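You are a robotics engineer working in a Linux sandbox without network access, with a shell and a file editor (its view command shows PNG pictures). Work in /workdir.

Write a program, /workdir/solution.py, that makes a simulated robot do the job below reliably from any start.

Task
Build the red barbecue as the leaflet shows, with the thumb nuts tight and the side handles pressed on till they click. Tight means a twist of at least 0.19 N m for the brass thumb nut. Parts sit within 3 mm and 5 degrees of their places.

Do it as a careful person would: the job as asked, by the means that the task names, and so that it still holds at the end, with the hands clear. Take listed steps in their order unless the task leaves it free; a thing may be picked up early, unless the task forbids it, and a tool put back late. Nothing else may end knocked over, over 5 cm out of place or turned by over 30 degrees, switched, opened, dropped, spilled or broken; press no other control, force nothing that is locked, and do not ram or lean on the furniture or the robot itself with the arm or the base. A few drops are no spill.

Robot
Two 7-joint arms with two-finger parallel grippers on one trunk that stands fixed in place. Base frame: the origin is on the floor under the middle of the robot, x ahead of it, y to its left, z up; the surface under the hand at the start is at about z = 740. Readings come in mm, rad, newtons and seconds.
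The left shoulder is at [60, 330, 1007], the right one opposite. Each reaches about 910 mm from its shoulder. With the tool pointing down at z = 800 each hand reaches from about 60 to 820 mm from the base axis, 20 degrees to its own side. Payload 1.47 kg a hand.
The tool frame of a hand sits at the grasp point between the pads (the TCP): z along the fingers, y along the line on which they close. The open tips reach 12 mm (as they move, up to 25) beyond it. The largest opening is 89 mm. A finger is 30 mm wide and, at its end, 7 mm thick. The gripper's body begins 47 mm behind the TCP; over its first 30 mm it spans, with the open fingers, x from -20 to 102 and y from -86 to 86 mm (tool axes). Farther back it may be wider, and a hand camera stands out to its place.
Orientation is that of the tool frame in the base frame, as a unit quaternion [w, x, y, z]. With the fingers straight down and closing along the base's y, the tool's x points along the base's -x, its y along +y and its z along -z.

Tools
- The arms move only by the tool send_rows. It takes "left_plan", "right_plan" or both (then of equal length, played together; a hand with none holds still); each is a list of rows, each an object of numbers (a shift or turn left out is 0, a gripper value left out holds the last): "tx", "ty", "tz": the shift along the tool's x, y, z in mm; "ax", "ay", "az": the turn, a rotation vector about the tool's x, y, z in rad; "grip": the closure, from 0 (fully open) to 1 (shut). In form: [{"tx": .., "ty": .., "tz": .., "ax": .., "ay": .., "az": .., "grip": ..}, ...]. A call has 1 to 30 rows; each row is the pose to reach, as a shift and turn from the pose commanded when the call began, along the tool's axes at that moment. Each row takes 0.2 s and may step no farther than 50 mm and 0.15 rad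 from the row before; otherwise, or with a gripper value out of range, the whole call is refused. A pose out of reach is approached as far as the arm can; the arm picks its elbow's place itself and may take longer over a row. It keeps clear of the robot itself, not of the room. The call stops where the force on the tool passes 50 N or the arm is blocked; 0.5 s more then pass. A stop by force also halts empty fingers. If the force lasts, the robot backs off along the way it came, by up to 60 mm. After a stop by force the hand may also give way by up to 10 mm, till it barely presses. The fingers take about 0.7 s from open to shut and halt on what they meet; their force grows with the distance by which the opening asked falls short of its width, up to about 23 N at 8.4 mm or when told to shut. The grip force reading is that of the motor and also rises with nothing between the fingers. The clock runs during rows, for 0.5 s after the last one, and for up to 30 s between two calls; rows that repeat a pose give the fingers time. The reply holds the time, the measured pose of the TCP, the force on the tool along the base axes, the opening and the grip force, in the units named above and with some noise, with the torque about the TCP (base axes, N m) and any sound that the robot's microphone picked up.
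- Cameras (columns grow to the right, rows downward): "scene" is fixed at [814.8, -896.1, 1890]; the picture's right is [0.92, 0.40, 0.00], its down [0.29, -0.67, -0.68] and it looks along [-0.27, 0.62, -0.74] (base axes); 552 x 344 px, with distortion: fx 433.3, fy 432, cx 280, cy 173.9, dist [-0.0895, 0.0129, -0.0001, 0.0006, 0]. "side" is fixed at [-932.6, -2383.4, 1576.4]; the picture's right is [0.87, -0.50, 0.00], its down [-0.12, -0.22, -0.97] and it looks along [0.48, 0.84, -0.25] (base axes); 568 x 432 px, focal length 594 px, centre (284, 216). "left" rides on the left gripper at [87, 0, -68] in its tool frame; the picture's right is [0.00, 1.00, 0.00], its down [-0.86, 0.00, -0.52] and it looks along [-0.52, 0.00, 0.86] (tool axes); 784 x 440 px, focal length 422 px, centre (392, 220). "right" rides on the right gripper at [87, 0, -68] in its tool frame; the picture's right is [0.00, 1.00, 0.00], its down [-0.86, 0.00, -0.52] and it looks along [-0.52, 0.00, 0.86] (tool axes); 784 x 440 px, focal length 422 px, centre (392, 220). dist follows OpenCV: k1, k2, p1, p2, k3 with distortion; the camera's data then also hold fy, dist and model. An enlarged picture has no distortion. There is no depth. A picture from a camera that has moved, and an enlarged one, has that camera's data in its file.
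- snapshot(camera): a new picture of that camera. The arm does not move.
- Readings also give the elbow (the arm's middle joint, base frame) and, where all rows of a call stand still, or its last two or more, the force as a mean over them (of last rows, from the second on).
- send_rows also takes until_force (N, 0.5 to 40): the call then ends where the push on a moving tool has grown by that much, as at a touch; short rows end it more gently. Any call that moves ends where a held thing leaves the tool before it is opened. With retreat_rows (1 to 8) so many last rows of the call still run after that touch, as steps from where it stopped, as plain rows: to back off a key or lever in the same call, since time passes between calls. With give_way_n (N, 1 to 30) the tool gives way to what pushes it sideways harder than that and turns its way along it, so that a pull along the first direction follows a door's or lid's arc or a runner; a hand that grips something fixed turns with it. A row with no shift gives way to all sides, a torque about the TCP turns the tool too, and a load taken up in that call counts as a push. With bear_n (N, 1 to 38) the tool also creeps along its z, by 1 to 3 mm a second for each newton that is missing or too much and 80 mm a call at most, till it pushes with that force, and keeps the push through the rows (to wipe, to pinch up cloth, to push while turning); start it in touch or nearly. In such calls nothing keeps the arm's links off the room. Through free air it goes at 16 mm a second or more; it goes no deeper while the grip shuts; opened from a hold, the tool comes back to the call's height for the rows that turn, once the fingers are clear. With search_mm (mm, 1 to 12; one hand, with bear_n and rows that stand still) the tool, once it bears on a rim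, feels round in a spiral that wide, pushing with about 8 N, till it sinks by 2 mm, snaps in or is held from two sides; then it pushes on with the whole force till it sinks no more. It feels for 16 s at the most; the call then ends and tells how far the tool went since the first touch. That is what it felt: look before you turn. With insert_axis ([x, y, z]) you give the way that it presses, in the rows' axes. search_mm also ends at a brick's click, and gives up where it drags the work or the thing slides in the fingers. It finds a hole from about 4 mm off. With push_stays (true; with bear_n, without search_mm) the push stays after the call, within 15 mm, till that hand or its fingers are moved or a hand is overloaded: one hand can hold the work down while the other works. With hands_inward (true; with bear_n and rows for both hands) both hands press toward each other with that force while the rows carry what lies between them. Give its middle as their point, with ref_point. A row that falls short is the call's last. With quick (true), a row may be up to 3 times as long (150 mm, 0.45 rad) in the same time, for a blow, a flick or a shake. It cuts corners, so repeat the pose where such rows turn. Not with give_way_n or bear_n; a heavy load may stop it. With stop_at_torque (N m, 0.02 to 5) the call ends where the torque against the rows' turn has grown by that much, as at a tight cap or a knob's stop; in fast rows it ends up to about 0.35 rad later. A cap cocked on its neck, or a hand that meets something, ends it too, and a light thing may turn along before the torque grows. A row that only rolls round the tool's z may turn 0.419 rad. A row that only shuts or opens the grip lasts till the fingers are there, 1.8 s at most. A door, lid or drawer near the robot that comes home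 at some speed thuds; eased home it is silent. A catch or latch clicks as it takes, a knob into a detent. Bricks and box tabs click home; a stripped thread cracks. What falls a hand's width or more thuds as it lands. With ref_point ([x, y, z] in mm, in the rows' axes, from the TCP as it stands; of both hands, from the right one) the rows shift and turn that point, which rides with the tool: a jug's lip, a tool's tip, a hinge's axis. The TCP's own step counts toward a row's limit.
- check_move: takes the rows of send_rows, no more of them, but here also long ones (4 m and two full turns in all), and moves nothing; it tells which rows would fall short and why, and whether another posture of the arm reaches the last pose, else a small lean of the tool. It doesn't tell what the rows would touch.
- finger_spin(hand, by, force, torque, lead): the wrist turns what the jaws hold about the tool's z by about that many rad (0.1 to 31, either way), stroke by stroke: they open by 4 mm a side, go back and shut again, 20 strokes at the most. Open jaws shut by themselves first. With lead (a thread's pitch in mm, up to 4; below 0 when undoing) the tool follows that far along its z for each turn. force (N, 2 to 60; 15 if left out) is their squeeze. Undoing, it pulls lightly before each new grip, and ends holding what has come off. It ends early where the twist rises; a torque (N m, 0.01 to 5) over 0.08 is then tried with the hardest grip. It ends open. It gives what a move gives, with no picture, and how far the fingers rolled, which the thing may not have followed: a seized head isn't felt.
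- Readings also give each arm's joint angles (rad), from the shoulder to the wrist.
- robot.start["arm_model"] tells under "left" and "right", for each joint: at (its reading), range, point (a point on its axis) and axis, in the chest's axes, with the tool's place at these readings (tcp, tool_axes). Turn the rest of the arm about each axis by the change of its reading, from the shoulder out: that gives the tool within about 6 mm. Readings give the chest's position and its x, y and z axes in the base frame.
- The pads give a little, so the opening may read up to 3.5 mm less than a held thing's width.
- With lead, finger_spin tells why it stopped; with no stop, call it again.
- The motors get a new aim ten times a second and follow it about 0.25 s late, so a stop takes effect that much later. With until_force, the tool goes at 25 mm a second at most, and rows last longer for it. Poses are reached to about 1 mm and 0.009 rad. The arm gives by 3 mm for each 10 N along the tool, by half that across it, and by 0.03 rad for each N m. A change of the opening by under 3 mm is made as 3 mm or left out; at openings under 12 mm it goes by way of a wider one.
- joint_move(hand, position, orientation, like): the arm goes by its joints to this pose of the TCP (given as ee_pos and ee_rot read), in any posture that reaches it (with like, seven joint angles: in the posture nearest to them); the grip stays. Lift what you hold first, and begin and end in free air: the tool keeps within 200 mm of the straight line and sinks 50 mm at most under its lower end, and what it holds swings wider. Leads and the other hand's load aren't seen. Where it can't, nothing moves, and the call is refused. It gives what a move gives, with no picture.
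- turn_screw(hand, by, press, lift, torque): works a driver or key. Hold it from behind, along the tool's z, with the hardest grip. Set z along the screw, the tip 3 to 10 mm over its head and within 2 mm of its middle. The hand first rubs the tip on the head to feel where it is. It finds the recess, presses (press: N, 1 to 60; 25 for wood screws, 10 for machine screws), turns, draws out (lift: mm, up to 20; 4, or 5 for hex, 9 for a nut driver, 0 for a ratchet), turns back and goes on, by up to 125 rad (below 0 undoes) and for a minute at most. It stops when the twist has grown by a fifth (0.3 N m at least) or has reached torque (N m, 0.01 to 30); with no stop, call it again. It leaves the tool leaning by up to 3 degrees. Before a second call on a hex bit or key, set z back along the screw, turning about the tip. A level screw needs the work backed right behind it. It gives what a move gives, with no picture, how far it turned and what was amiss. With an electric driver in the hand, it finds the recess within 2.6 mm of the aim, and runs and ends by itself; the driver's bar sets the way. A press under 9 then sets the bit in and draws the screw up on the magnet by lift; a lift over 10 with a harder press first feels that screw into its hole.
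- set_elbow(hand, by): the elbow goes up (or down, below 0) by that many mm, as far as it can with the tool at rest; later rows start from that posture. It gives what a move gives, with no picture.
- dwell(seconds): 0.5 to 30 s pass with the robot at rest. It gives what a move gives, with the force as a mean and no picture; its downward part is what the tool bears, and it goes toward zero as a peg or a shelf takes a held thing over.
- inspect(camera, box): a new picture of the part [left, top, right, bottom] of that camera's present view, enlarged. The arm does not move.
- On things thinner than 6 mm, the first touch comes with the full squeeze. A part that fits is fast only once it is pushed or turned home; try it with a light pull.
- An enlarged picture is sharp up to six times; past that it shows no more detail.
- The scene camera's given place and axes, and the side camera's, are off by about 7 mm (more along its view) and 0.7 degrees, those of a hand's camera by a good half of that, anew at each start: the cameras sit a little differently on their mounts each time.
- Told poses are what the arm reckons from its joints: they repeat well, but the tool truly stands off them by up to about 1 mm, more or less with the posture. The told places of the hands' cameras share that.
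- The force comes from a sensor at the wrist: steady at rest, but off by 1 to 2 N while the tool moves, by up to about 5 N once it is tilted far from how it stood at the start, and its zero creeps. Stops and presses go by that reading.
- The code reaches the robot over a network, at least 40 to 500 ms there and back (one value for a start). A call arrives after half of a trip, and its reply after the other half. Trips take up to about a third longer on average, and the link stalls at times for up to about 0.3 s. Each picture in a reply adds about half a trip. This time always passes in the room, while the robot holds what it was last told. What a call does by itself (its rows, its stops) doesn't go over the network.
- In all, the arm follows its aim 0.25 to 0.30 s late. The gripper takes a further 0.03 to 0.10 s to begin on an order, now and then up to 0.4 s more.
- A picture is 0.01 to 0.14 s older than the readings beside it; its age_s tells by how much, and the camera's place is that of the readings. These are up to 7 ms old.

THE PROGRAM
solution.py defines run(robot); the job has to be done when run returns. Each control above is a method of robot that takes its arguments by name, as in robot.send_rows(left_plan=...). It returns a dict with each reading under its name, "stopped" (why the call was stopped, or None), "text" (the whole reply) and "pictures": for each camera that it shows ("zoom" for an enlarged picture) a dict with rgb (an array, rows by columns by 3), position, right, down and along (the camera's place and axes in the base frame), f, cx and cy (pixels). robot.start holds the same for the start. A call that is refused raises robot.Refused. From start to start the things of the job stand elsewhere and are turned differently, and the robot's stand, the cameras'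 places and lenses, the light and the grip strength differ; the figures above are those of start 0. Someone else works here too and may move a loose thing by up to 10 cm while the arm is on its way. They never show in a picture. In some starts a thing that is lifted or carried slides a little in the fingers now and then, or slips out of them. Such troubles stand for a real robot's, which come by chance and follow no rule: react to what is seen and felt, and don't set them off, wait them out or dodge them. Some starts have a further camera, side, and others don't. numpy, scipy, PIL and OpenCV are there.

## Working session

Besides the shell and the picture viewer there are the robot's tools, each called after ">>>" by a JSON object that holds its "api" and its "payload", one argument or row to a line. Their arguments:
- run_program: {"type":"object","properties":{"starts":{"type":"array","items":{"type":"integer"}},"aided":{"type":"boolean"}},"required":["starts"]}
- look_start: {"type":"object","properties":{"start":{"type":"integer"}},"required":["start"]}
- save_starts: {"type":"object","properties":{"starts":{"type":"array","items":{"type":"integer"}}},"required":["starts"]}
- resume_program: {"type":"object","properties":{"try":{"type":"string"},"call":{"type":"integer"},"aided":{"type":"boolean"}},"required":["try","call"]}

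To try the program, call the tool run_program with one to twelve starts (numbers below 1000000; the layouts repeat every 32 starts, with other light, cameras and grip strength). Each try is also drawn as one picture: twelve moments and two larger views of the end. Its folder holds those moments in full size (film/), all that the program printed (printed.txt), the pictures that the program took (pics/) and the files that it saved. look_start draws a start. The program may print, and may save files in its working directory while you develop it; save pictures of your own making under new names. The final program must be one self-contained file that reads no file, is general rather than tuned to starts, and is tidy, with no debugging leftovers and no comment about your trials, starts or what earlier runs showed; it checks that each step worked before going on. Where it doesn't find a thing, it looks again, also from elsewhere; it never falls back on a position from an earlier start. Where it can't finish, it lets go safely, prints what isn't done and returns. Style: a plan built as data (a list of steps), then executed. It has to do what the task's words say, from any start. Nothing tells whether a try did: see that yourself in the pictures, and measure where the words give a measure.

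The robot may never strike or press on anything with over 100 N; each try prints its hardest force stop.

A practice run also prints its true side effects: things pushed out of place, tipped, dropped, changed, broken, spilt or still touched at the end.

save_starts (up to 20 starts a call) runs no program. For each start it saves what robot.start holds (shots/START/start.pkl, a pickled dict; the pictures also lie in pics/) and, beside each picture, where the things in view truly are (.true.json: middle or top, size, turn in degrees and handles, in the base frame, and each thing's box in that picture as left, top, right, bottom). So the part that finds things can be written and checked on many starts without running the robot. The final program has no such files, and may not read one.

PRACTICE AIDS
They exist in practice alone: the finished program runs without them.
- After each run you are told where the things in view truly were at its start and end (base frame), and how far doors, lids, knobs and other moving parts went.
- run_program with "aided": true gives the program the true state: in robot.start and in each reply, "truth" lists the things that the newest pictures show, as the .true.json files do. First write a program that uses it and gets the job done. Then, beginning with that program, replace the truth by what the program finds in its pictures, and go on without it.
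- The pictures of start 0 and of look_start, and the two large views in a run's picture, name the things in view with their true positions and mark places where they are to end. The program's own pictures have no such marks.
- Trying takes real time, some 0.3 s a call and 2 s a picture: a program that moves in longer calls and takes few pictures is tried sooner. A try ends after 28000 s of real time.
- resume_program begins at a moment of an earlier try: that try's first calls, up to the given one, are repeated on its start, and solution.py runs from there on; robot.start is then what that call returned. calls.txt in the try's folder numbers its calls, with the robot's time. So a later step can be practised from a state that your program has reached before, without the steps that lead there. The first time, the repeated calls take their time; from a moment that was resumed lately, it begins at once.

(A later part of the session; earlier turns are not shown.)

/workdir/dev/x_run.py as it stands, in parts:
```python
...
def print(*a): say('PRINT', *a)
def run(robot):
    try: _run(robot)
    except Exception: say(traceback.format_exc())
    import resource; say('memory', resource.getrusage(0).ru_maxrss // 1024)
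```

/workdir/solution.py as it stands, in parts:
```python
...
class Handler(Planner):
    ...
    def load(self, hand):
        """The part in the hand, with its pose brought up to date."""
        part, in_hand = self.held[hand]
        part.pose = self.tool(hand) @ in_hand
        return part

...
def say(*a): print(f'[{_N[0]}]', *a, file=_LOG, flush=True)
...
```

```bash
cd /workdir && cat src/85_plan.py
```

```text
# ---------------------------------------------------------------------------------------------
# The plan
# ---------------------------------------------------------------------------------------------

@dataclass(eq=False)
class Step:
    """A part, its seat in the firebox's frame, and how it is fastened there."""
    name: str
    kind: Kind
    seat: np.ndarray
    fastening: str = None


def row(kind, names, x, ys, z, yaw=0.0, fastening=None):
    return [Step(f"{name} {kind.name}".strip(), kind, flat(x, y, z, yaw), fastening) for name, y in zip(names, ys)]


THREE = ("left", "middle", "right")
PLAN = [
    *row(BURNER, THREE, STUD_X, BAYS, BURNER_SEAT),
    *row(NUT, THREE, STUD_X, BAYS, BURNER_SEAT + TAB, fastening="screw"),
    *row(CHANNEL, HANDS, 12, (59, -59), 58.8, np.pi / 2),
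    *row(TENT, THREE, 0, BAYS, 81),
    *row(GRATE, THREE[::-1], 0, BAYS[::-1], 104.8),
    *row(HANDLE, HANDS, 0, (209, -209), 79, fastening="click"),
    *row(CUP, [""], -102, [-212], 47),
    *row(POST, HANDS, 112, (192, -192), 75),
    *row(RACK, [""], 112, [0], 183, np.pi / 2),
]
MOST_TRIES = 10
STANDOFF = {None: 0.0, "screw": 8.0, "click": 11.0}     # how high over its seat a part rests before it is fastened


class Builder(Fastener):
    """Carries out the plan."""

    def choose_way(self, step, later):
        """The next way for a part of the step, and whether that leads to the step's seat."""
        goal = self.firebox.pose @ step.seat
        halts = [self.firebox.pose @ other.seat for other in later if other.kind is step.kind and not other.fastening]
        turners = self.turners(goal) if step.fastening == "screw" else ()
        parts = sorted((part for part in self.parts if part.kind is step.kind and not part.step),
                       key=lambda part: -part.middle()[1] * step.seat[1, 3])
        if not parts:
            raise Trouble(f"no {step.kind.name} is to be seen")
        self.way, direct = self.next_way(parts, goal, turners, halts)
        if step.kind is NUT:
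            self.inspect_nut(self.way.part)
            self.way, direct = self.next_way([self.way.part], goal, turners, halts)
        return self.way, direct

    def mount(self, step, later):
        """Moves a part to the step's seat and fastens it, or else to where that is easier."""
        way, direct = self.choose_way(step, later)
        hand, part, seat = way.hand, way.part, inverse(self.firebox.pose) @ way.end
        if way.dragged:
            self.drag(way)
            return
        if seat[2, 3] < 30:
            self.take(way)
            self.put_down(hand, way.end)
            return
        self.post_lookout(way)
        self.take(way)
        self.heard = ""
        self.seat(hand, seat, STANDOFF[step.fastening])
        if step.fastening == "screw":
            self.start_thread(hand)
        if step.fastening == "click":
            self.click(hand, part, (16.0, 26.0))
        self.let_go(hand)
        part.step = step if direct else None
        if step.fastening == "screw":
            self.screw(hand, part)
        self.rise_from(hand, part)
        if part.fastened or not step.fastening:
            self.check_seated(hand, part, seat)

    def fasten(self, step, part):
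        """Fastens a part that was left loose in its seat."""
        if step.fastening == "click":
            hand = self.press(part)
        else:
            part.step = None
            self.inspect_nut(part)
            if misfit(part, self.firebox.pose @ step.seat, STANDOFF["screw"]) > TOLERANCE:
                return
            part.step, hand = step, self.reach_round(part)
            self.screw(hand, part)
            self.rise_from(hand, part)
        self.check_seated(hand, part, step.seat)

    def check_seated(self, hand, part, seat):
        """Leaves the part with its step only if the pictures show it in its seat."""
        step, part.step = part.step, None
        part.pose = nearest_alike(part, self.firebox.pose @ seat)
        self.measure(hand, part, SEATED, part.pose @ pose((part.model.low + part.model.high) / 2))
        if misfit(part, self.firebox.pose @ seat) < TOLERANCE:
            part.step = step

    def done(self, step):
        return any(part.step is step and (part.fastened or not step.fastening) for part in self.parts)

    def advance(self, step):
        self.lookout = None
        part = next((part for part in self.parts if part.step is step), None)
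        if part:
            self.fasten(step, part)
        else:
            self.mount(step, self.open_steps()[1:])

    def open_steps(self):
        return [step for step in PLAN if not self.done(step)]

    def free_hands(self):
        """Puts down what the hands hold, and lifts them clear."""
        for hand, (part, _) in list(self.held.items()):
            self.load(hand)
            if self.grips(hand, part.kind):
                self.move(hand, raised(self.aim[hand], part.kind.lead + 5), step=4.0, until_force=18)
                places = (self.stance(hand, part, spot, self.way.hold)[1] for spot in self.free_spots(part))
                self.put_down(hand, next((place for place in places if place is not None), self.way.start))
            else:
                del self.held[hand]
                self.parts.remove(part)
        for hand in HANDS:
            if self.aim[hand][2, 3] < TABLE_Z + 150:
                self.grip(hand, self.opening(hand) + PLAY)
                self.move(hand, raised(self.aim[hand], 60), step=5.0, until_force=18)

    def recover(self):
        self.free_hands()
        self.look_again((self.way.part if self.way else self.firebox).middle())

    def persist(self, action, *arguments):
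        """Does something and, after any trouble, gets ready to go on."""
        try:
            action(*arguments)
        except Trouble as trouble:
            print(f"Trying again, because {trouble}.")
            for _ in range(2):
                with contextlib.suppress(Trouble):
                    return self.recover()
            self.recover()

    def build(self):
        self.survey()
        tries = collections.Counter()
        while self.open_steps():
            step = self.open_steps()[0]
            tries[step] += 1
            if tries[step] > MOST_TRIES:
                raise Trouble(f"the {step.name} wasn't fitted in {MOST_TRIES} tries")
            self.persist(self.advance, step)

    def withdraw(self):
        with contextlib.suppress(Trouble):
            self.free_hands()
        with contextlib.suppress(Trouble):
            self.go_home()


def run(robot):
    builder = Builder(robot)
    try:
        builder.build()
    except Trouble as trouble:
        print(f"Stopping, because {trouble}.")
    builder.withdraw()
    undone = [step.name for step in builder.open_steps()]
    print(f"Not done: {', '.join(undone)}." if undone else "The barbecue is built.")
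```

```bash
cd /workdir && ./build.sh dev/x_run.py && mkdir -p /tmp/x_start1 && cd /tmp/x_start1 && python3 -c "
import sys; sys.path.insert(0,'/workdir')
import solution as s
s.say('hello'); s.print('x')
class R:
    class Refused(Exception): pass
    start=__import__('pickle').load(open('/workdir/shots/0/start.pkl','rb'))
    def __getattr__(self,n):
        def f(**k): raise R.Refused('no')
        return f
s.run(R())
"; cat dev.txt; cat /workdir/tmp/sum.sh /workdir/tmp/log.sh; cat /workdir/dev/lib.py /workdir/dev/offb.py /workdir/dev/sim.py
```

```text
[0] hello
[0] PRINT x
[0] REFUSED send_rows was refused: no
[0] PRINT Stopping, because send_rows was refused: no.
[0] REFUSED joint_move was refused: no
[0] REFUSED send_rows was refused: no
[0] PRINT Not done: left burner, middle burner, right burner, left thumb nut, middle thumb nut, right thumb nut, left flame channel, right flame channel, left heat tent, middle heat tent, right heat tent, right grate, middle grate, left grate, left side handle, right side handle, grease cup, left rack post, right rack post, warming rack.
[0] memory 108
#!/bin/bash
# sum.sh RUN : troubles and ends of a batch
cd /workdir; for d in runs/$1*; do echo "## $d $(grep -h 'END\|memory' $d/dev.txt | sed 's/=== //' | tr '\n' ' ')"
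awk '/=== STEP/{step=$4} /TROUBLE|PRINT (Stop|Not)|Traceback|Error|HALT|DRAG|review lost \[\(|missing \[\(/{print step": "$0}' $d/dev.txt | sed 's/stopped in row/row/; s/; the commanded pose.*//; s/np.float64//g; s/array//g; s/  */ /g; s/=== TROUBLE/T/; s/ t [0-9]* cpu.*//; s/arm was stopped on its way//' | cut -c1-${2:-150} | head -${3:-25}; done
#!/bin/bash
# log.sh RUN [width] : the short form of a dev log
cd /workdir; for d in runs/$1*; do echo "## $d"
grep -v "travel\|loc firebox" $d/dev.txt | sed 's/stopped: stopped in row/row/; s/the force on the tool changed by as much as was asked/touch/; s/np.float64//g; s/array//g; s/  */ /g; s/\[ /[/g' | cut -c1-${2:-230}; cat $d/printed.txt; done
import pickle,json,glob,os,sys,time
exec(compile(''.join(open(f).read() for f in sorted(glob.glob('/workdir/src/*.py'))),'/workdir/tmp/all.py','exec'))
open('/workdir/tmp/all.py','w').write(''.join(open(f).read() for f in sorted(glob.glob('/workdir/src/*.py'))))
sys.path.insert(0,'/workdir/dev')
from sheet import sheet
np.set_printoptions(suppress=True,linewidth=200,precision=2)
def truth(s): return json.load(open(f'/workdir/shots/{s%32}/pics/000_scene.true.json'))['things']
def truthF(s):
    t=[t for t in truth(s) if 'firebox' in t['name']][0]
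    return flat(*t['centre'][:2],740,np.radians(t['yaw']+90))@flat(15,8.5)
def logviews(run,mounts=None):
    L=pickle.load(open(f'/workdir/runs/{run}/log.pkl','rb'))
    return [View(p,p['hand'],p['reading'][p['hand']+'_gripper_width'] if 'reading' in p else 88,np.eye(4) if mounts is None else mounts[p['hand']]) for p in L]
def draw(view,things,blockers=(),scale=1,im=None,col=(0,255,0)):
    if im is None: im=cv2.resize(view.rgb,None,fx=scale,fy=scale,interpolation=cv2.INTER_CUBIC)
    for t in things:
        P,T=visible_edges(t,view,[b for b in blockers if b is not t],5000)
        for u,v in zip(view.pixels(P-T*.3),view.pixels(P+T*.3)):
            cv2.line(im,tuple((((u+.5)*scale-.5)*16).astype(int)),tuple((((v+.5)*scale-.5)*16).astype(int)),col,1,cv2.LINE_AA,4)
    return im
def tw(M): return twist_of(M)*[1,1,1,1e3,1e3,1e3]
def load_run(run):
    """state and views (dict by my call number) of a run"""
    d=glob.glob(f'/workdir/runs/{run}*')[0]; S=pickle.load(open(d+'/state.pkl','rb'))
    fs=[f for f in sorted(glob.glob(d+'/pics/*.png'),key=lambda f:int(os.path.basename(f).split('_')[0])) if not os.path.basename(f).startswith('000')]
    fs=fs[len(fs)-len(S['views']):]
    class Lazy(dict):
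        def __missing__(self,n):
            k=[v['n'] for v in S['views']].index(n); v=S['views'][k]; T=v['told']
            pic=dict(rgb=np.ascontiguousarray(cv2.imread(fs[k])[:,:,::-1]),position=T[:3,3],right=T[:3,0],down=T[:3,1],along=T[:3,2],f=v['focal'],cx=v['centre'][0]+.5,cy=v['centre'][1]+.5)
            w=View(pic,v['hand'],S['mounts'][v['hand']],[Thing(gripper_model(round(v['opening']),False),v.get('tool',T@inverse(CAMERA_IN_TOOL)))]+([Thing(gripper_model(round(v['other'][1]),True),v['other'][0])] if 'other' in v else [])); w.n=n; w.file=fs[k]; self[n]=w; return w
    S['ns']=[v['n'] for v in S['views']]
    return S,Lazy()
def replay(S,W,n):
    """thing, views, blockers, record of the part's locate that used view n"""
    K={k.name:k for k in KINDS}; f=[f for f in S['fits'] if n in f['ns'] and f['kind']][-1]
    views=[W[m] for m in f['ns']]
    for v,c in zip(views,f['cams']): v.camera=c
    for v,m in zip(views,f.get('before',[])): v.before=m and W[m]
    bl=[]
    for name,T in f['blockers']: bl+=[Thing(FIREBOX,T),Thing(KNOBS,T)] if name=='firebox' else [Part(K[name].model,T,K[name])]
    bl+=[Thing(LEAFLET,S['leaflet'])]
    k=K[f['kind'][0]]; return Part(k.model,f['start'],k),views,bl,f
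"""offline Builder at a checkpoint of a run"""
exec(open('/workdir/dev/lib.py').read())
KBN = {k.name: k for k in KINDS}
class FakeRobot:
    class Refused(Exception): pass
    def __init__(self, start): self.start = start
def builder_at(run, key, upto=None):
    d = glob.glob(f'/workdir/runs/{run}*')[0]; CK = pickle.load(open(d + '/ck.pkl', 'rb')); S = CK[key]; st = {}
    for n, c, k, r in pickle.load(open(d + '/state.pkl', 'rb'))['trace']:
        if n <= (upto or key): st.update(r)
    b = Builder(FakeRobot(st))
    b.mounts = S['mounts']; b.firebox = Thing(FIREBOX, S['firebox']); b.table = Thing(TABLE, S['table']); b.leaflet = Thing(LEAFLET, S['leaflet']); b.board = S['board'] is not None and Thing(BOARD, S['board']) or None
    b.parts = [Part(KBN[n].model, T, KBN[n], None if m is None else PLAN[m], m is not None) for n, T, m in S['parts']]
    if upto is None: b.aim = S['aim']
    b.held = {h: (b.parts[i], T) for h, (i, T) in S.get('held', {}).items()}
    return b
def nm(b, t): return getattr(getattr(t, 'kind', None), 'name', None) or {id(FIREBOX): 'firebox', id(KNOBS): 'knobs', id(LEAFLET): 'leaflet', id(BOARD): 'board', id(WALL_AND_SHELF): 'wall', id(PEDESTAL): 'pedestal'}[id(t.model)]
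def why(b, hand, tool, joints=None):
    joints, strain = (joints, 0) if joints is not None else best_posture(hand, tool)
    if joints is None: return 'no posture'
    g = b.gripper(hand, tool); limb = limb_points(hand, joints)
    return 'strain %.2f' % strain, [(nm(b, t), round(clearance(g, [t], 30))) for t in b.obstacles() if clearance(g, [t], 30) < 30], 'limb', [(nm(b, t), round(t.distance(limb, 100) - 62)) for t in b.obstacles() if t.distance(limb, 100) < 92 and t not in b.pedestals], 'off', round(b.elbow_room(hand, tool, joints))
"""kinematic dry run of the plan from a checkpoint, with perfect perception: sim.py RUN[:KEY] ..."""
exec(open('/workdir/dev/offb.py').read())
LOG = []
def locate(thing, views, blockers, spread, bounds, frame):
    counts = [len(visible_edges(thing, v, blockers)[0]) for v in views]
    full = len(visible_edges(thing, Sight(looking_at(thing.middle(), 600, 0) @ CAMERA_IN_TOOL), [])[0])
    if sum(counts) < 0.25 * full and thing.model is not FIREBOX: LOG.append(f'POOR SIGHT {counts}/{full}')
    return Fit(thing.pose, 1.0, 1.0) if sum(counts) > 5 else Fit(thing.pose)
def fit(thing, *a): return Fit(thing.pose, 1.0, 1.0)
class Sim(Builder):
    clock = 0
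    def put(self, hand, tool, joints):
        x, y, z, w = Rotation.from_matrix(tool[:3, :3]).as_quat(); self.aim[hand] = tool
        self.state.update({f'{hand}_ee_pos': tool[:3, 3], f'{hand}_ee_rot': [w, x, y, z], f'{hand}_joint angles': joints})
    def call(self, control, **k):
        for hand in HANDS:
            if hand + '_plan' in k: self.grip(hand, 88.7 * (1 - k[hand + '_plan'][-1]['grip']))
    def grip(self, hand, opening):
        w = self.way
        if opening == 0 and w and not w.dragged and w.hand == hand and apart(w.part.pose @ w.hold, self.aim[hand])[0] < 5: opening = w.part.kind.width
        self.state[f'{hand}_gripper_width'] = opening
    def touches(self, hand, tool):
        if tool[2, 3] >= self.aim[hand][2, 3] - 1e-6: return hand in self.held and self.way.part.kind is NUT and self.threaded
        if hand in self.held:
            part, T = self.held[hand]; at = part.at(tool @ T)
            return at.probes()[:, 2].min() < TABLE_Z or (np.linalg.norm((at.pose - self.way.end)[:2, 3]) < 3 and at.pose[2, 3] < self.way.end[2, 3])
        return self.opening(hand) < 1 and clearance(self.gripper(hand, tool), [self.way.part], 1) < -0.3
    threaded = False
    def start_thread(self, hand): self.threaded = True; r = super().start_thread(hand); self.threaded = False; return r
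    def send(self, hand, poses, openings=(), **options):
        self.clock += 0.2 * len(poses) + 0.8
        for p in poses:
            j = best_posture(hand, p, self.joints(hand), 1.0)[0]
            if j is None: LOG.append(f'unreach {hand} {p[:3, 3].round()}'); j = self.joints(hand)
            if 'until_force' in options and self.touches(hand, p): return 'touch'
            self.put(hand, p, j)
        if len(openings): self.state[f'{hand}_gripper_width'] = openings[-1]
        if 'bear_n' in options: self.heard += 'snap'
        return 'torque' if 'stop_at_torque' in options else None
    def swing(self, hand, tool, joints): self.put(hand, tool, joints); self.clock += 3.5
    def snap(self, hand, zoom_on=None): return self.sight(hand, self.tool(hand))
    def inspect_nut(self, part): self.look_round(part, 2)
    def put_down(self, hand, place):
        part = self.held[hand][0]; super().put_down(hand, place); t = tilt_of(part.pose)
        if t > 0.02:
            axis = unit(np.cross(UP, part.pose[:3, 2])); goal = 0 if t < 0.8 else np.pi / 2
            part.pose[:3, :3] = pose(turn=axis * (goal - t))[:3, :3] @ part.pose[:3, :3]; part.pose = on_table(part, part.pose)
    def choose_way(self, step, later):
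        w, direct = super().choose_way(step, later)
        LOG.append(f"{'' if direct and w.cost < 3 else '*'}{w.hand[0]}{w.cost:.1f}/{np.arcsin((w.start @ w.hold)[2, 0]):.1f}" + (f' drag {(w.end - w.start)[:2, 3].round()}' if w.dragged else '' if direct else f' via {w.end[:3, 3].round()}'))
        return w, direct
    def post_lookout(self, way):
        super().post_lookout(way)
        if not self.lookout: LOG.append('NO LOOKOUT')
    def follow(self, hand, goal):
        r = super().follow(hand, goal)
        if not r and self.lookout and goal is self.lookout[0]: LOG.append('LOOKOUT BLOCKED')
        return r
def simulate(name, steps=range(20), edit=None):
    run, *key = name.split(':'); d = glob.glob(f'/workdir/runs/{run}*')[0]
    key = int(key[0]) if key else min(pickle.load(open(d + '/ck.pkl', 'rb')))
    b = builder_at(run, key); b.__class__ = Sim; t0 = time.time(); out = []
    if edit: edit(b)
    for k in steps:
        LOG.clear()
        for leg in range(6):
            if b.done(PLAN[k]): break
            try: b.advance(PLAN[k])
            except Trouble as e:
                LOG.append(f'TROUBLE {e}')
                try: b.free_hands()
                except Trouble as e: LOG.append(f'IN RECOVERY {e}'); b.held.clear()
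                if sum('TROUBLE' in l for l in LOG) > 1: break
        if not b.done(PLAN[k]):
            LOG.append('NOT DONE'); loose = [p for p in b.parts if p.kind is PLAN[k].kind and not p.step]
            if loose: p = loose[0]; LOG.append(str(carry(inverse(b.firebox.pose), p.middle()).round())); p.pose = b.firebox.pose @ PLAN[k].seat; p.step = PLAN[k]; p.fastened = True
        if len(LOG) > 1 + (PLAN[k].kind is NUT) or any(l[0] == '*' for l in LOG): out.append(f'{k}: ' + ' '.join(dict.fromkeys(LOG)))
    try: b.go_home()
    except Trouble as e: out.append(f'HOME {e}')
    print(run, '%.0fs' % (time.time() - t0), 'clock %.0f' % b.clock, '\n    '.join([''] + out), flush=True); return b
if __name__ == '__main__':
    for name in sys.argv[1:]: simulate(name)
```

>>> {"api": "run_program", "payload": {
  "starts": [170,204,209,211,212,213,214,215,216,217],
  "aided": true
}}

```text
start 170: the program ran to its end; ended at 1696 s after 743 calls; force stops 0; side effects: none; picture: runs/035_start170/film.png
truly, at the start (base frame, mm): red firebox middle [514.0, 176.0, 796.0], turned -95.0 degrees; short burner tube middle [388.0, -110.0, 749.0], turned -98.0 degrees; short heat tent middle [530.0, -290.0, 750.0], turned 5.0 degrees; narrow iron grate middle [377.0, 517.0, 746.0], turned -94.0 degrees; short burner tube middle [357.0, -181.0, 749.0], turned -95.0 degrees; short heat tent middle [615.0, -261.0, 750.0], turned 0.0 degrees; narrow iron grate middle [330.0, 686.0, 746.0], turned -93.0 degrees; short burner tube middle [321.0, -242.0, 749.0], turned -85.0 degrees; short heat tent middle [783.0, -307.0, 750.0], turned -79.0 degrees; narrow iron grate middle [583.0, 590.0, 746.0], turned 2.0 degrees; flame channel middle [272.0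, 422.0, 747.0], turned 9.0 degrees; rack post middle [439.0, -307.0, 806.0], turned -90.0 degrees; flame channel middle [201.0, -156.0, 747.0], turned 104.0 degrees; rack post middle [439.0, -357.0, 806.0], turned -90.0 degrees; warming rack middle [262.0, 171.0, 748.0], turned -82.0 degrees; grease cup middle [715.0, -152.0, 761.0], turned 48.0 degrees
truly, at the end (base frame, mm): red firebox middle [514.0, 176.0, 796.0], turned -95.0 degrees; short burner tube middle [535.0, 301.0, 804.0], turned -95.0 degrees; short heat tent middle [541.0, 301.0, 830.0], turned 85.0 degrees; narrow iron grate middle [519.0, 66.0, 851.0], turned -95.0 degrees; short burner tube middle [514.0, 66.0, 804.0], turned -95.0 degrees; short heat tent middle [519.0, 66.0, 830.0], turned -96.0 degrees; narrow iron grate middle [541.0, 301.0, 851.0], turned -95.0 degrees; short burner tube middle [526.0, 184.0, 804.0], turned -95.0 degrees; short heat tent middle [529.0, 184.0, 830.0], turned -95.0 degrees; narrow iron grate middle [530.0, 185.0, 851.0], turned -95.0 degrees; flame channel middle [547.0, 241.0, 805.0], turned -95.0 degrees; rack post middle [658.0, 365.0, 876.0], turned -20.0 degrees; flame channel middle [536.0, 124.0, 805.0], turned 85.0 degrees; rack post middle [624.0, -17.0, 876.0], turned -75.0 degrees; warming rack middle [641.0, 174.0, 932.0], turned -95.0 degrees; grease cup middle [409.0, -18.0, 807.0], turned 131.0 degrees

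start 204: the program ran to its end; ended at 799 s after 263 calls; force stops 0; side effects: none; picture: runs/035_start204/film.png
truly, at the start (base frame, mm): red firebox middle [547.0, 80.0, 796.0], turned -91.0 degrees; short burner tube middle [336.0, -217.0, 749.0], turned -82.0 degrees; short heat tent middle [524.0, -414.0, 750.0], turned 179.0 degrees; narrow iron grate middle [368.0, 409.0, 746.0], turned -93.0 degrees; short burner tube middle [346.0, -278.0, 749.0], turned -90.0 degrees; short heat tent middle [615.0, -361.0, 750.0], turned 0.0 degrees; narrow iron grate middle [339.0, 554.0, 746.0], turned -87.0 degrees; short burner tube middle [340.0, -336.0, 749.0], turned -89.0 degrees; short heat tent middle [756.0, -486.0, 750.0], turned -29.0 degrees; narrow iron grate middle [579.0, 469.0, 746.0], turned 0.0 degrees; flame channel middle [344.0, 270.0, 747.0], turned 94.0 degrees; rack post middle [439.0, -407.0, 806.0], turned -90.0 degrees; flame channel middle [260.0, -149.0, 747.0], turned 18.0 degrees; rack post middle [439.0, -457.0, 806.0], turned -90.0 degrees; warming rack middle [241.0, 112.0, 748.0], turned -91.0 degrees; grease cup middle [701.0, -269.0, 761.0], turned 108.0 degrees
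truly, at the end (base frame, mm): red firebox middle [548.0, 80.0, 796.0], turned -91.0 degrees; short burner tube middle [560.0, 206.0, 804.0], turned -91.0 degrees; short heat tent middle [524.0, -414.0, 750.0], turned 179.0 degrees; narrow iron grate middle [368.0, 409.0, 746.0], turned -93.0 degrees; short burner tube middle [558.0, 89.0, 804.0], turned -91.0 degrees; short heat tent middle [615.0, -361.0, 750.0], turned 0.0 degrees; narrow iron grate middle [339.0, 554.0, 746.0], turned -87.0 degrees; short burner tube middle [557.0, -29.0, 805.0], turned -91.0 degrees; short heat tent middle [756.0, -486.0, 750.0], turned -29.0 degrees; narrow iron grate middle [579.0, 469.0, 746.0], turned 0.0 degrees; flame channel middle [344.0, 270.0, 747.0], turned 94.0 degrees; rack post middle [439.0, -407.0, 806.0], turned -90.0 degrees; flame channel middle [260.0, -149.0, 747.0], turned 18.0 degrees; rack post middle [439.0, -457.0, 806.0], turned -90.0 degrees; warming rack middle [241.0, 112.0, 748.0], turned -91.0 degrees; grease cup middle [701.0, -269.0, 761.0], turned 108.0 degrees

start 209: the program ran to its end; ended at 1755 s after 732 calls; force stops 0; side effects: none; picture: runs/035_start209/film.png
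truly, at the start (base frame, mm): red firebox middle [510.0, 144.0, 796.0], turned -88.0 degrees; short burner tube middle [547.0, -146.0, 749.0], turned -88.0 degrees; short heat tent middle [539.0, -298.0, 750.0], turned 2.0 degrees; narrow iron grate middle [353.0, 457.0, 746.0], turned -92.0 degrees; short burner tube middle [309.0, -144.0, 749.0], turned -81.0 degrees; short heat tent middle [622.0, -305.0, 750.0], turned 0.0 degrees; narrow iron grate middle [342.0, 642.0, 746.0], turned -91.0 degrees; short burner tube middle [379.0, -235.0, 749.0], turned -83.0 degrees; short heat tent middle [726.0, -412.0, 750.0], turned -11.0 degrees; narrow iron grate middle [579.0, 519.0, 746.0], turned 0.0 degrees; flame channel middle [277.0, 364.0, 747.0], turned -14.0 degrees; rack post middle [446.0, -368.0, 806.0], turned -94.0 degrees; flame channel middle [236.0, 157.0, 747.0], turned 87.0 degrees; rack post middle [443.0, -417.0, 806.0], turned -94.0 degrees; warming rack middle [300.0, 122.0, 748.0], turned 93.0 degrees; grease cup middle [835.0, -260.0, 761.0], turned 105.0 degrees
truly, at the end (base frame, mm): red firebox middle [510.0, 143.0, 796.0], turned -88.0 degrees; short burner tube middle [523.0, 35.0, 804.0], turned -88.0 degrees; short heat tent middle [521.0, 271.0, 830.0], turned 91.0 degrees; narrow iron grate middle [529.0, 34.0, 851.0], turned -88.0 degrees; short burner tube middle [516.0, 270.0, 804.0], turned -88.0 degrees; short heat tent middle [524.0, 154.0, 830.0], turned -88.0 degrees; narrow iron grate middle [521.0, 271.0, 851.0], turned -88.0 degrees; short burner tube middle [519.0, 153.0, 804.0], turned -88.0 degrees; short heat tent middle [528.0, 36.0, 830.0], turned -88.0 degrees; narrow iron grate middle [523.0, 153.0, 851.0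], turned -89.0 degrees; flame channel middle [535.0, 212.0, 805.0], turned 92.0 degrees; rack post middle [630.0, 348.0, 876.0], turned -118.0 degrees; flame channel middle [538.0, 94.0, 805.0], turned 92.0 degrees; rack post middle [642.0, -35.0, 876.0], turned -13.0 degrees; warming rack middle [636.0, 156.0, 932.0], turned 92.0 degrees; grease cup middle [428.0, -62.0, 807.0], turned -178.0 degrees

start 211: the program ran to its end; ended at 1678 s after 733 calls; force stops 0; side effects: none; picture: runs/035_start211/film.png
truly, at the start (base frame, mm): red firebox middle [627.0, -13.0, 796.0], turned -87.0 degrees; short burner tube middle [461.0, -317.0, 749.0], turned -87.0 degrees; short heat tent middle [639.0, -579.0, 750.0], turned 178.0 degrees; narrow iron grate middle [466.0, 306.0, 746.0], turned -91.0 degrees; short burner tube middle [470.0, -375.0, 749.0], turned -90.0 degrees; short heat tent middle [734.0, -386.0, 750.0], turned 9.0 degrees; narrow iron grate middle [475.0, 470.0, 746.0], turned -88.0 degrees; short burner tube middle [417.0, -440.0, 749.0], turned -89.0 degrees; short heat tent middle [888.0, -427.0, 750.0], turned 4.0 degrees; narrow iron grate middle [679.0, 369.0, 746.0], turned 0.0 degrees; flame channel middle [395.0, 210.0, 747.0], turned 4.0 degrees; rack post middle [539.0, -507.0, 806.0], turned -90.0 degrees; flame channel middle [369.0, -258.0, 747.0], turned -3.0 degrees; rack post middle [539.0, -557.0, 806.0], turned -90.0 degrees; warming rack middle [371.0, -18.0, 748.0], turned -89.0 degrees; grease cup middle [622.0, -337.0, 761.0], turned -2.0 degrees
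truly, at the end (base frame, mm): red firebox middle [628.0, -13.0, 796.0], turned -87.0 degrees; short burner tube middle [632.0, 114.0, 804.0], turned -88.0 degrees; short heat tent middle [642.0, -3.0, 830.0], turned -87.0 degrees; narrow iron grate middle [647.0, -121.0, 851.0], turned 93.0 degrees; short burner tube middle [637.0, -3.0, 804.0], turned -88.0 degrees; short heat tent middle [637.0, 116.0, 830.0], turned 93.0 degrees; narrow iron grate middle [642.0, -3.0, 851.0], turned -88.0 degrees; short burner tube middle [642.0, -120.0, 804.0], turned -87.0 degrees; short heat tent middle [648.0, -121.0, 830.0], turned 93.0 degrees; narrow iron grate middle [637.0, 114.0, 851.0], turned -88.0 degrees; flame channel middle [652.0, 56.0, 805.0], turned 93.0 degrees; rack post middle [745.0, 194.0, 876.0], turned 93.0 degrees; flame channel middle [657.0, -62.0, 805.0], turned 92.0 degrees; rack post middle [762.0, -190.0, 876.0], turned -58.0 degrees; warming rack middle [754.0, 2.0, 931.0], turned 93.0 degrees; grease cup middle [550.0, -219.0, 807.0], turned -74.0 degrees

start 212: the program ran to its end; ended at 3129 s after 1450 calls; force stops 0; side effects: tg tent1 is still touched; picture: runs/035_start212/film.png
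truly, at the start (base frame, mm): red firebox middle [504.0, 215.0, 796.0], turned -90.0 degrees; short burner tube middle [340.0, -66.0, 749.0], turned -91.0 degrees; short heat tent middle [508.0, -213.0, 750.0], turned -3.0 degrees; narrow iron grate middle [417.0, 544.0, 746.0], turned -92.0 degrees; short burner tube middle [336.0, -124.0, 749.0], turned -84.0 degrees; short heat tent middle [608.0, -245.0, 750.0], turned 0.0 degrees; narrow iron grate middle [422.0, 692.0, 746.0], turned -84.0 degrees; short burner tube middle [340.0, -186.0, 749.0], turned -89.0 degrees; short heat tent middle [782.0, -222.0, 750.0], turned 106.0 degrees; narrow iron grate middle [769.0, 608.0, 746.0], turned -49.0 degrees; flame channel middle [255.0, 402.0, 747.0], turned -11.0 degrees; rack post middle [426.0, -244.0, 806.0], turned -89.0 degrees; flame channel middle [323.0, 201.0, 747.0], turned 107.0 degrees; rack post middle [427.0, -294.0, 806.0], turned -89.0 degrees; warming rack middle [257.0, 169.0, 748.0], turned -90.0 degrees; grease cup middle [734.0, -77.0, 761.0], turned -12.0 degrees
truly, at the end (base frame, mm): red firebox middle [504.0, 215.0, 796.0], turned -90.0 degrees; short burner tube middle [514.0, 341.0, 804.0], turned -90.0 degrees; short heat tent middle [520.0, 341.0, 830.0], turned 90.0 degrees; narrow iron grate middle [417.0, 544.0, 746.0], turned -92.0 degrees; short burner tube middle [514.0, 223.0, 804.0], turned -90.0 degrees; short heat tent middle [228.0, -89.0, 750.0], turned 89.0 degrees; narrow iron grate middle [422.0, 692.0, 746.0], turned -84.0 degrees; short burner tube middle [515.0, 105.0, 804.0], turned -90.0 degrees; short heat tent middle [518.0, 223.0, 830.0], turned 90.0 degrees; narrow iron grate middle [769.0, 608.0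, 746.0], turned -49.0 degrees; flame channel middle [532.0, 283.0, 805.0], turned -89.0 degrees; rack post middle [426.0, -244.0, 806.0], turned -89.0 degrees; flame channel middle [531.0, 164.0, 805.0], turned -90.0 degrees; rack post middle [427.0, -294.0, 806.0], turned -89.0 degrees; warming rack middle [257.0, 169.0, 748.0], turned -90.0 degrees; grease cup middle [734.0, -77.0, 761.0], turned -12.0 degrees

start 213: the program ran to its end; ended at 549 s after 293 calls; force stops 0; side effects: none; picture: runs/035_start213/film.png
truly, at the start (base frame, mm): red firebox middle [604.0, 65.0, 796.0], turned -90.0 degrees; short burner tube middle [428.0, -206.0, 749.0], turned -84.0 degrees; short heat tent middle [625.0, -387.0, 750.0], turned 0.0 degrees; narrow iron grate middle [446.0, 414.0, 746.0], turned -83.0 degrees; short burner tube middle [458.0, -272.0, 749.0], turned -93.0 degrees; short heat tent middle [735.0, -375.0, 750.0], turned 2.0 degrees; narrow iron grate middle [451.0, 569.0, 746.0], turned -90.0 degrees; short burner tube middle [429.0, -331.0, 749.0], turned -89.0 degrees; short heat tent middle [917.0, -259.0, 750.0], turned -138.0 degrees; narrow iron grate middle [713.0, 448.0, 746.0], turned 7.0 degrees; flame channel middle [390.0, 275.0, 747.0], turned -91.0 degrees; rack post middle [532.0, -404.0, 806.0], turned -92.0 degrees; flame channel middle [402.0, 34.0, 747.0], turned -76.0 degrees; rack post middle [531.0, -454.0, 806.0], turned -92.0 degrees; warming rack middle [333.0, 107.0, 748.0], turned -90.0 degrees; grease cup middle [736.0, -204.0, 761.0], turned -109.0 degrees
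truly, at the end (base frame, mm): red firebox middle [604.0, 65.0, 796.0], turned -90.0 degrees; short burner tube middle [616.0, 193.0, 805.0], turned -90.0 degrees; short heat tent middle [625.0, -387.0, 750.0], turned 0.0 degrees; narrow iron grate middle [446.0, 414.0, 746.0], turned -83.0 degrees; short burner tube middle [540.0, -258.0, 750.0], turned 89.0 degrees; short heat tent middle [735.0, -375.0, 750.0], turned 2.0 degrees; narrow iron grate middle [451.0, 569.0, 746.0], turned -90.0 degrees; short burner tube middle [616.0, 75.0, 805.0], turned -90.0 degrees; short heat tent middle [917.0, -259.0, 750.0], turned -138.0 degrees; narrow iron grate middle [713.0, 448.0, 746.0], turned 7.0 degrees; flame channel middle [390.0, 275.0, 747.0], turned -91.0 degrees; rack post middle [532.0, -404.0, 806.0], turned -92.0 degrees; flame channel middle [402.0, 34.0, 747.0], turned -76.0 degrees; rack post middle [531.0, -454.0, 806.0], turned -92.0 degrees; warming rack middle [333.0, 107.0, 748.0], turned -90.0 degrees; grease cup middle [736.0, -204.0, 761.0], turned -109.0 degrees

start 214: the program ran to its end; ended at 1015 s after 572 calls; force stops 0; side effects: tg nut0 on the floor; picture: runs/035_start214/film.png
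truly, at the start (base frame, mm): red firebox middle [574.0, 10.0, 796.0], turned -95.0 degrees; short burner tube middle [420.0, -264.0, 749.0], turned -92.0 degrees; short heat tent middle [581.0, -385.0, 750.0], turned 5.0 degrees; narrow iron grate middle [436.0, 354.0, 746.0], turned -92.0 degrees; short burner tube middle [403.0, -324.0, 749.0], turned -95.0 degrees; short heat tent middle [684.0, -411.0, 750.0], turned -3.0 degrees; narrow iron grate middle [437.0, 527.0, 746.0], turned -86.0 degrees; short burner tube middle [420.0, -384.0, 749.0], turned -90.0 degrees; short heat tent middle [817.0, -445.0, 750.0], turned -147.0 degrees; narrow iron grate middle [658.0, 411.0, 746.0], turned -10.0 degrees; flame channel middle [317.0, 262.0, 747.0], turned -7.0 degrees; rack post middle [490.0, -464.0, 806.0], turned -95.0 degrees; flame channel middle [301.0, -218.0, 747.0], turned 8.0 degrees; rack post middle [486.0, -513.0, 806.0], turned -95.0 degrees; warming rack middle [349.0, 20.0, 748.0], turned -95.0 degrees; grease cup middle [837.0, -214.0, 761.0], turned 119.0 degrees
truly, at the end (base frame, mm): red firebox middle [574.0, 10.0, 796.0], turned -95.0 degrees; short burner tube middle [596.0, 135.0, 805.0], turned -95.0 degrees; short heat tent middle [581.0, -385.0, 750.0], turned 5.0 degrees; narrow iron grate middle [436.0, 354.0, 746.0], turned -92.0 degrees; short burner tube middle [587.0, 18.0, 805.0], turned -95.0 degrees; short heat tent middle [684.0, -411.0, 750.0], turned -3.0 degrees; narrow iron grate middle [437.0, 527.0, 746.0], turned -86.0 degrees; short burner tube middle [577.0, -99.0, 805.0], turned -95.0 degrees; short heat tent middle [817.0, -445.0, 750.0], turned -147.0 degrees; narrow iron grate middle [658.0, 411.0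, 746.0], turned -10.0 degrees; flame channel middle [317.0, 262.0, 747.0], turned -7.0 degrees; rack post middle [490.0, -464.0, 806.0], turned -95.0 degrees; flame channel middle [301.0, -218.0, 747.0], turned 8.0 degrees; rack post middle [486.0, -513.0, 806.0], turned -95.0 degrees; warming rack middle [349.0, 20.0, 748.0], turned -95.0 degrees; grease cup middle [837.0, -214.0, 761.0], turned 119.0 degrees

start 215: the program ran to its end; ended at 2051 s after 807 calls; force stops 0; side effects: none; picture: runs/035_start215/film.png
truly, at the start (base frame, mm): red firebox middle [539.0, 43.0, 796.0], turned -89.0 degrees; short burner tube middle [316.0, -248.0, 749.0], turned -85.0 degrees; short heat tent middle [526.0, -394.0, 750.0], turned 7.0 degrees; narrow iron grate middle [349.0, 377.0, 746.0], turned -83.0 degrees; short burner tube middle [358.0, -320.0, 749.0], turned -82.0 degrees; short heat tent middle [634.0, -385.0, 750.0], turned -2.0 degrees; narrow iron grate middle [324.0, 531.0, 746.0], turned 94.0 degrees; short burner tube middle [337.0, -386.0, 749.0], turned -86.0 degrees; short heat tent middle [807.0, -459.0, 750.0], turned 40.0 degrees; narrow iron grate middle [627.0, 434.0, 746.0], turned -1.0 degrees; flame channel middle [352.0, 39.0, 747.0], turned -102.0 degrees; rack post middle [439.0, -457.0, 806.0], turned -90.0 degrees; flame channel middle [257.0, -195.0, 747.0], turned -2.0 degrees; rack post middle [439.0, -507.0, 806.0], turned -90.0 degrees; warming rack middle [246.0, 44.0, 748.0], turned -92.0 degrees; grease cup middle [767.0, -298.0, 761.0], turned -12.0 degrees
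truly, at the end (base frame, mm): red firebox middle [553.0, 48.0, 796.0], turned -85.0 degrees; short burner tube middle [554.0, 175.0, 804.0], turned -85.0 degrees; short heat tent middle [526.0, -394.0, 750.0], turned 7.0 degrees; narrow iron grate middle [349.0, 377.0, 746.0], turned -83.0 degrees; short burner tube middle [572.0, -60.0, 804.0], turned -85.0 degrees; short heat tent middle [634.0, -385.0, 750.0], turned -2.0 degrees; narrow iron grate middle [324.0, 531.0, 746.0], turned 94.0 degrees; short burner tube middle [562.0, 57.0, 804.0], turned -85.0 degrees; short heat tent middle [807.0, -459.0, 750.0], turned 40.0 degrees; narrow iron grate middle [627.0, 434.0, 746.0], turned -1.0 degrees; flame channel middle [352.0, 39.0, 747.0], turned -102.0 degrees; rack post middle [439.0, -457.0, 806.0], turned -90.0 degrees; flame channel middle [257.0, -195.0, 747.0], turned -2.0 degrees; rack post middle [439.0, -507.0, 806.0], turned -90.0 degrees; warming rack middle [246.0, 44.0, 748.0], turned -92.0 degrees; grease cup middle [767.0, -298.0, 761.0], turned -12.0 degrees

start 216: the program ran to its end; ended at 1959 s after 721 calls; force stops 0; side effects: none; picture: runs/035_start216/film.png
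truly, at the start (base frame, mm): red firebox middle [524.0, 29.0, 796.0], turned -87.0 degrees; short burner tube middle [386.0, -264.0, 749.0], turned 93.0 degrees; short heat tent middle [540.0, -371.0, 750.0], turned 0.0 degrees; narrow iron grate middle [355.0, 362.0, 746.0], turned -95.0 degrees; short burner tube middle [303.0, -320.0, 749.0], turned -94.0 degrees; short heat tent middle [622.0, -420.0, 750.0], turned -2.0 degrees; narrow iron grate middle [350.0, 513.0, 746.0], turned -86.0 degrees; short burner tube middle [411.0, -560.0, 749.0], turned 89.0 degrees; short heat tent middle [783.0, -318.0, 750.0], turned 94.0 degrees; narrow iron grate middle [578.0, 459.0, 746.0], turned -7.0 degrees; flame channel middle [259.0, 261.0, 747.0], turned 2.0 degrees; rack post middle [442.0, -445.0, 806.0], turned -100.0 degrees; flame channel middle [276.0, -211.0, 747.0], turned -1.0 degrees; rack post middle [434.0, -494.0, 806.0], turned -100.0 degrees; warming rack middle [316.0, 24.0, 748.0], turned -89.0 degrees; grease cup middle [735.0, -228.0, 761.0], turned -93.0 degrees
truly, at the end (base frame, mm): red firebox middle [524.0, 29.0, 796.0], turned -87.0 degrees; short burner tube middle [527.0, 157.0, 804.0], turned -87.0 degrees; short heat tent middle [545.0, -79.0, 830.0], turned 93.0 degrees; narrow iron grate middle [546.0, -79.0, 851.0], turned -86.0 degrees; short burner tube middle [534.0, 40.0, 804.0], turned -87.0 degrees; short heat tent middle [539.0, 40.0, 830.0], turned 93.0 degrees; narrow iron grate middle [531.0, 157.0, 851.0], turned -87.0 degrees; short burner tube middle [540.0, -79.0, 804.0], turned -86.0 degrees; short heat tent middle [532.0, 156.0, 830.0], turned 93.0 degrees; narrow iron grate middle [539.0, 39.0, 851.0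], turned -87.0 degrees; flame channel middle [548.0, 99.0, 805.0], turned 93.0 degrees; rack post middle [640.0, 237.0, 876.0], turned 35.0 degrees; flame channel middle [553.0, -19.0, 805.0], turned 93.0 degrees; rack post middle [661.0, -147.0, 876.0], turned -87.0 degrees; warming rack middle [650.0, 45.0, 931.0], turned -87.0 degrees; grease cup middle [449.0, -179.0, 807.0], turned 90.0 degrees

start 217: the program ran to its end; ended at 1636 s after 667 calls; force stops 0; side effects: none; picture: runs/035_start217/film.png
truly, at the start (base frame, mm): red firebox middle [531.0, 103.0, 796.0], turned -88.0 degrees; short burner tube middle [349.0, -177.0, 749.0], turned -90.0 degrees; short heat tent middle [529.0, -297.0, 750.0], turned 0.0 degrees; narrow iron grate middle [365.0, 447.0, 746.0], turned -89.0 degrees; short burner tube middle [340.0, -226.0, 749.0], turned -90.0 degrees; short heat tent middle [626.0, -312.0, 750.0], turned -178.0 degrees; narrow iron grate middle [361.0, 627.0, 746.0], turned -84.0 degrees; short burner tube middle [310.0, -289.0, 749.0], turned -91.0 degrees; short heat tent middle [785.0, -390.0, 750.0], turned -178.0 degrees; narrow iron grate middle [588.0, 482.0, 746.0], turned -4.0 degrees; flame channel middle [300.0, 358.0, 747.0], turned -6.0 degrees; rack post middle [439.0, -372.0, 806.0], turned -90.0 degrees; flame channel middle [279.0, -127.0, 747.0], turned -8.0 degrees; rack post middle [439.0, -422.0, 806.0], turned -90.0 degrees; warming rack middle [272.0, 127.0, 748.0], turned -93.0 degrees; grease cup middle [799.0, -191.0, 761.0], turned -38.0 degrees
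truly, at the end (base frame, mm): red firebox middle [531.0, 103.0, 796.0], turned -88.0 degrees; short burner tube middle [537.0, 229.0, 804.0], turned -88.0 degrees; short heat tent middle [542.0, 231.0, 830.0], turned 92.0 degrees; narrow iron grate middle [549.0, -6.0, 851.0], turned -88.0 degrees; short burner tube middle [541.0, 111.0, 804.0], turned -88.0 degrees; short heat tent middle [546.0, 112.0, 830.0], turned 92.0 degrees; narrow iron grate middle [546.0, 112.0, 851.0], turned -88.0 degrees; short burner tube middle [546.0, -7.0, 804.0], turned -88.0 degrees; short heat tent middle [550.0, -6.0, 830.0], turned -89.0 degrees; narrow iron grate middle [542.0, 230.0, 851.0], turned -88.0 degrees; flame channel middle [557.0, 171.0, 805.0], turned 92.0 degrees; rack post middle [651.0, 308.0, 876.0], turned -46.0 degrees; flame channel middle [560.0, 53.0, 805.0], turned -88.0 degrees; rack post middle [664.0, -76.0, 876.0], turned -58.0 degrees; warming rack middle [658.0, 116.0, 931.0], turned -88.0 degrees; grease cup middle [451.0, -103.0, 807.0], turned 25.0 degrees
```

```bash
cd /workdir && tmp/sum.sh 035 160 22
```

```text
## runs/035_start170 [741] END t 1688 cpu 111 real 1762 [743] memory 284 
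4: [222] T the left : row 4 (left hand): the held thing left the tool
4: [245] T the left : row 5 (left hand): the held thing left the tool
## runs/035_start204 [261] END t 795 cpu 49 real 833 [263] memory 275 
5: [246] T the right arm has no clear way to [ 338. -570. 938.]
5: [251] TROUBLE IN RECOVERY the right arm has no clear way to [ 483. -491. 1054.]
5: [256] TROUBLE IN RECOVERY the right arm has no clear way to [ 483. -491. 1054.]
5: [261] TROUBLE IN RECOVERY the right arm has no clear way to [ 483. -491. 1054.]
5: [261] PRINT Stopping, because the right arm has no clear way to [ 483. -491. 1054.].
5: [263] PRINT Not done: right thumb nut, left flame channel, right flame channel, left heat tent, middle heat tent, right heat tent, right grate, middle grate,
## runs/035_start209 [729] END t 1747 cpu 140 real 1914 [731] memory 279 
3: [119] WAY right cost 1.54 lean 0.00 from [ 611. -457. 738.] to [224. -1. 740.] HALT
3: [124] WAY right cost 1.54 lean 0.00 from [ 608. -458. 740.] to [224. -1. 740.] HALT
4: [203] WAY right cost 2.11 lean -0.30 from [ 281. -447. 748.] to [224. -1. 740.] HALT
4: [207] WAY right cost 2.61 lean -0.70 from [ 279. -449. 740.] to [224. -1. 740.] HALT
12: [504] T the grate isn't where it should be
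19: [698] WAY left cost 0.44 lean 0.00 from [299. 122. 740.] to [278. 101. 740.] DRAG
## runs/035_start211 [731] END t 1671 cpu 134 real 1740 [733] memory 274 
3: [121] WAY right cost 2.41 lean -0.10 from [ 301. -498. 740.] to [ 441. -200. 740.] HALT
3: [126] WAY right cost 2.41 lean -0.10 from [ 301. -498. 740.] to [ 441. -200. 740.] HALT
7: [366] T the flame channel isn't where it was
7: [375] review lost [('flame channel', ([ 368., -257., 747.]))]
10: [445] WAY right cost 1.35 lean 0.75 from [ 888. -427. 740.] to [ 753. -427. 740.] DRAG
15: [573] WAY left cost 1.37 lean 0.75 from [891. 281. 740.] to [760. 316. 740.] DRAG
15: [581] WAY left cost 2.71 lean 0.00 from [761. 316. 740.] to [417. 242. 740.] HALT
## runs/035_start212 [1447] END t 3120 cpu 253 real 3480 [1449] memory 330 
4: [209] T the thumb nut isn't where it was
4: [217] review lost [('thumb nut', ([ 240., -276., 763.]))]
7: [366] WAY right cost 2.39 lean 1.00 from [324. 201. 740.] to [319. -39. 740.] DRAG
7: [390] T the left : stopped (left hand): the held thing left the tool
7: [443] T the flame channel doesn't go into its seat
9: [547] T the left : row 3 (left hand): the held thing left the tool
9: [559] missing [('heat tent', 1)]
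9: [581] missing [('heat tent', 1)]
9: [601] missing [('heat tent', 1)]
9: [642] T the heat tent doesn't go into its seat
9: [658] missing [('heat tent', 1)]
9: [676] missing [('heat tent', 1)]
9: [704] missing [('heat tent', 1)]
9: [747] T the heat tent doesn't go into its seat
9: [766] missing [('heat tent', 1)]
9: [792] missing [('heat tent', 1)]
9: [816] missing [('heat tent', 1)]
9: [828] T the left : row 5 (left hand): the held thing left the tool
9: [836] missing [('heat tent', 1)]
9: [862] missing [('heat tent', 1)]
9: [886] missing [('heat tent', 1)]
9: [929] T the heat tent doesn't go into its seat
## runs/035_start213 [291] END t 541 cpu 60 real 586 [293] memory 294 
1: [82] T the right : stopped (right hand): the held thing left the tool
1: [89] missing [('burner', 1)]
1: [113] missing [('burner', 1)]
1: [139] missing [('burner', 1)]
2: [161] T no burner is to be seen
2: [178] T the burner isn't where it was
2: [191] T the burner isn't where it was
2: [204] T the burner isn't where it was
2: [217] T the burner isn't where it was
2: [230] T the burner isn't where it was
2: [243] T the burner isn't where it was
2: [256] T the burner isn't where it was
2: [269] T the burner isn't where it was
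2: [282] T the burner isn't where it was
2: [291] PRINT Stopping, because the right burner wasn't fitted in 10 tries.
2: [293] PRINT Not done: right burner, left thumb nut, middle thumb nut, right thumb nut, left flame channel, right flame channel, left heat tent, middle heat t
## runs/035_start214 [570] END t 1008 cpu 127 real 1245 [572] memory 304 
3: [116] WAY right cost 1.52 lean 0.00 from [ 616. -561. 741.] to [224. -4. 740.] HALT
3: [121] WAY right cost 1.52 lean -0.00 from [ 616. -561. 740.] to [224. -4. 740.] HALT
3: [139] T the thumb nut isn't where it was
3: [148] review lost [('thumb nut', ([225., -4., 748.]))]
3: [148] missing [('thumb nut', 1)]
3: [172] missing [('thumb nut', 1)]
3: [197] missing [('thumb nut', 1)]
3: [197] WAY right cost 1.64 lean -0.10 from [ 514. -575. 740.] to [224. -4. 740.] HALT
3: [201] WAY right cost 1.64 lean -0.10 from [ 514. -576. 739.] to [224. -4. 740.] HALT
3: [219] T the thumb nut isn't where it was
3: [226] review lost [('thumb nut', ([224., -3., 748.]))]
3: [226] missing [('thumb nut', 2)]
3: [255] missing [('thumb nut', 2)]
3: [275] missing [('thumb nut', 2)]
3: [275] WAY right cost 1.69 lean 0.00 from [ 347. -500. 753.] to [224. -4. 740.] HALT
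3: [279] WAY right cost 1.72 lean 0.00 from [ 348. -500. 753.] to [224. -4. 740.] HALT
3: [297] T the thumb nut isn't where it was
3: [305] review lost [('thumb nut', ([224., -4., 748.]))]
3: [305] missing [('thumb nut', 3)]
3: [332] missing [('thumb nut', 3)]
3: [356] missing [('thumb nut', 3)]
3: [356] T no thumb nut is to be seen
## runs/035_start215 [805] END t 2041 cpu 145 real 2107 [807] memory 304 
5: [335] T the firebox isn't where it was
5: [350] review lost [('thumb nut', ([323., -50., 748.]))]
5: [350] missing [('thumb nut', 1)]
5: [372] missing [('thumb nut', 1)]
5: [394] missing [('thumb nut', 1)]
5: [394] T no thumb nut is to be seen
5: [400] missing [('thumb nut', 1)]
5: [422] missing [('thumb nut', 1)]
5: [446] missing [('thumb nut', 1)]
5: [446] T no thumb nut is to be seen
5: [452] missing [('thumb nut', 1)]
5: [474] missing [('thumb nut', 1)]
5: [494] missing [('thumb nut', 1)]
5: [494] T no thumb nut is to be seen
5: [500] missing [('thumb nut', 1)]
5: [522] missing [('thumb nut', 1)]
5: [549] missing [('thumb nut', 1)]
5: [549] T no thumb nut is to be seen
5: [555] missing [('thumb nut', 1)]
5: [577] missing [('thumb nut', 1)]
5: [597] missing [('thumb nut', 1)]
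5: [597] T no thumb nut is to be seen
## runs/035_start216 [719] END t 1950 cpu 128 real 1935 [721] memory 274 
5: [263] WAY right cost 4.11 lean -0.20 from [ 375. -497. 748.] to [228. -1. 740.] HALT
13: [509] T the left : row 5 (left hand): the held thing left the tool
19: [674] WAY left cost 0.42 lean 0.00 from [317. 22. 740.] to [272. 22. 740.] DRAG
19: [686] T the warming rack isn't where it was
19: [695] review lost [('warming rack', ([271., 24., 748.]))]
## runs/035_start217 [665] END t 1628 cpu 92 real 1633 [667] memory 279 
10: [405] WAY right cost 0.36 lean 0.25 from [ 786. -390. 740.] to [ 756. -390. 740.] DRAG
15: [531] WAY left cost 0.35 lean 0.25 from [719. 635. 740.] to [693. 620. 740.] DRAG
```

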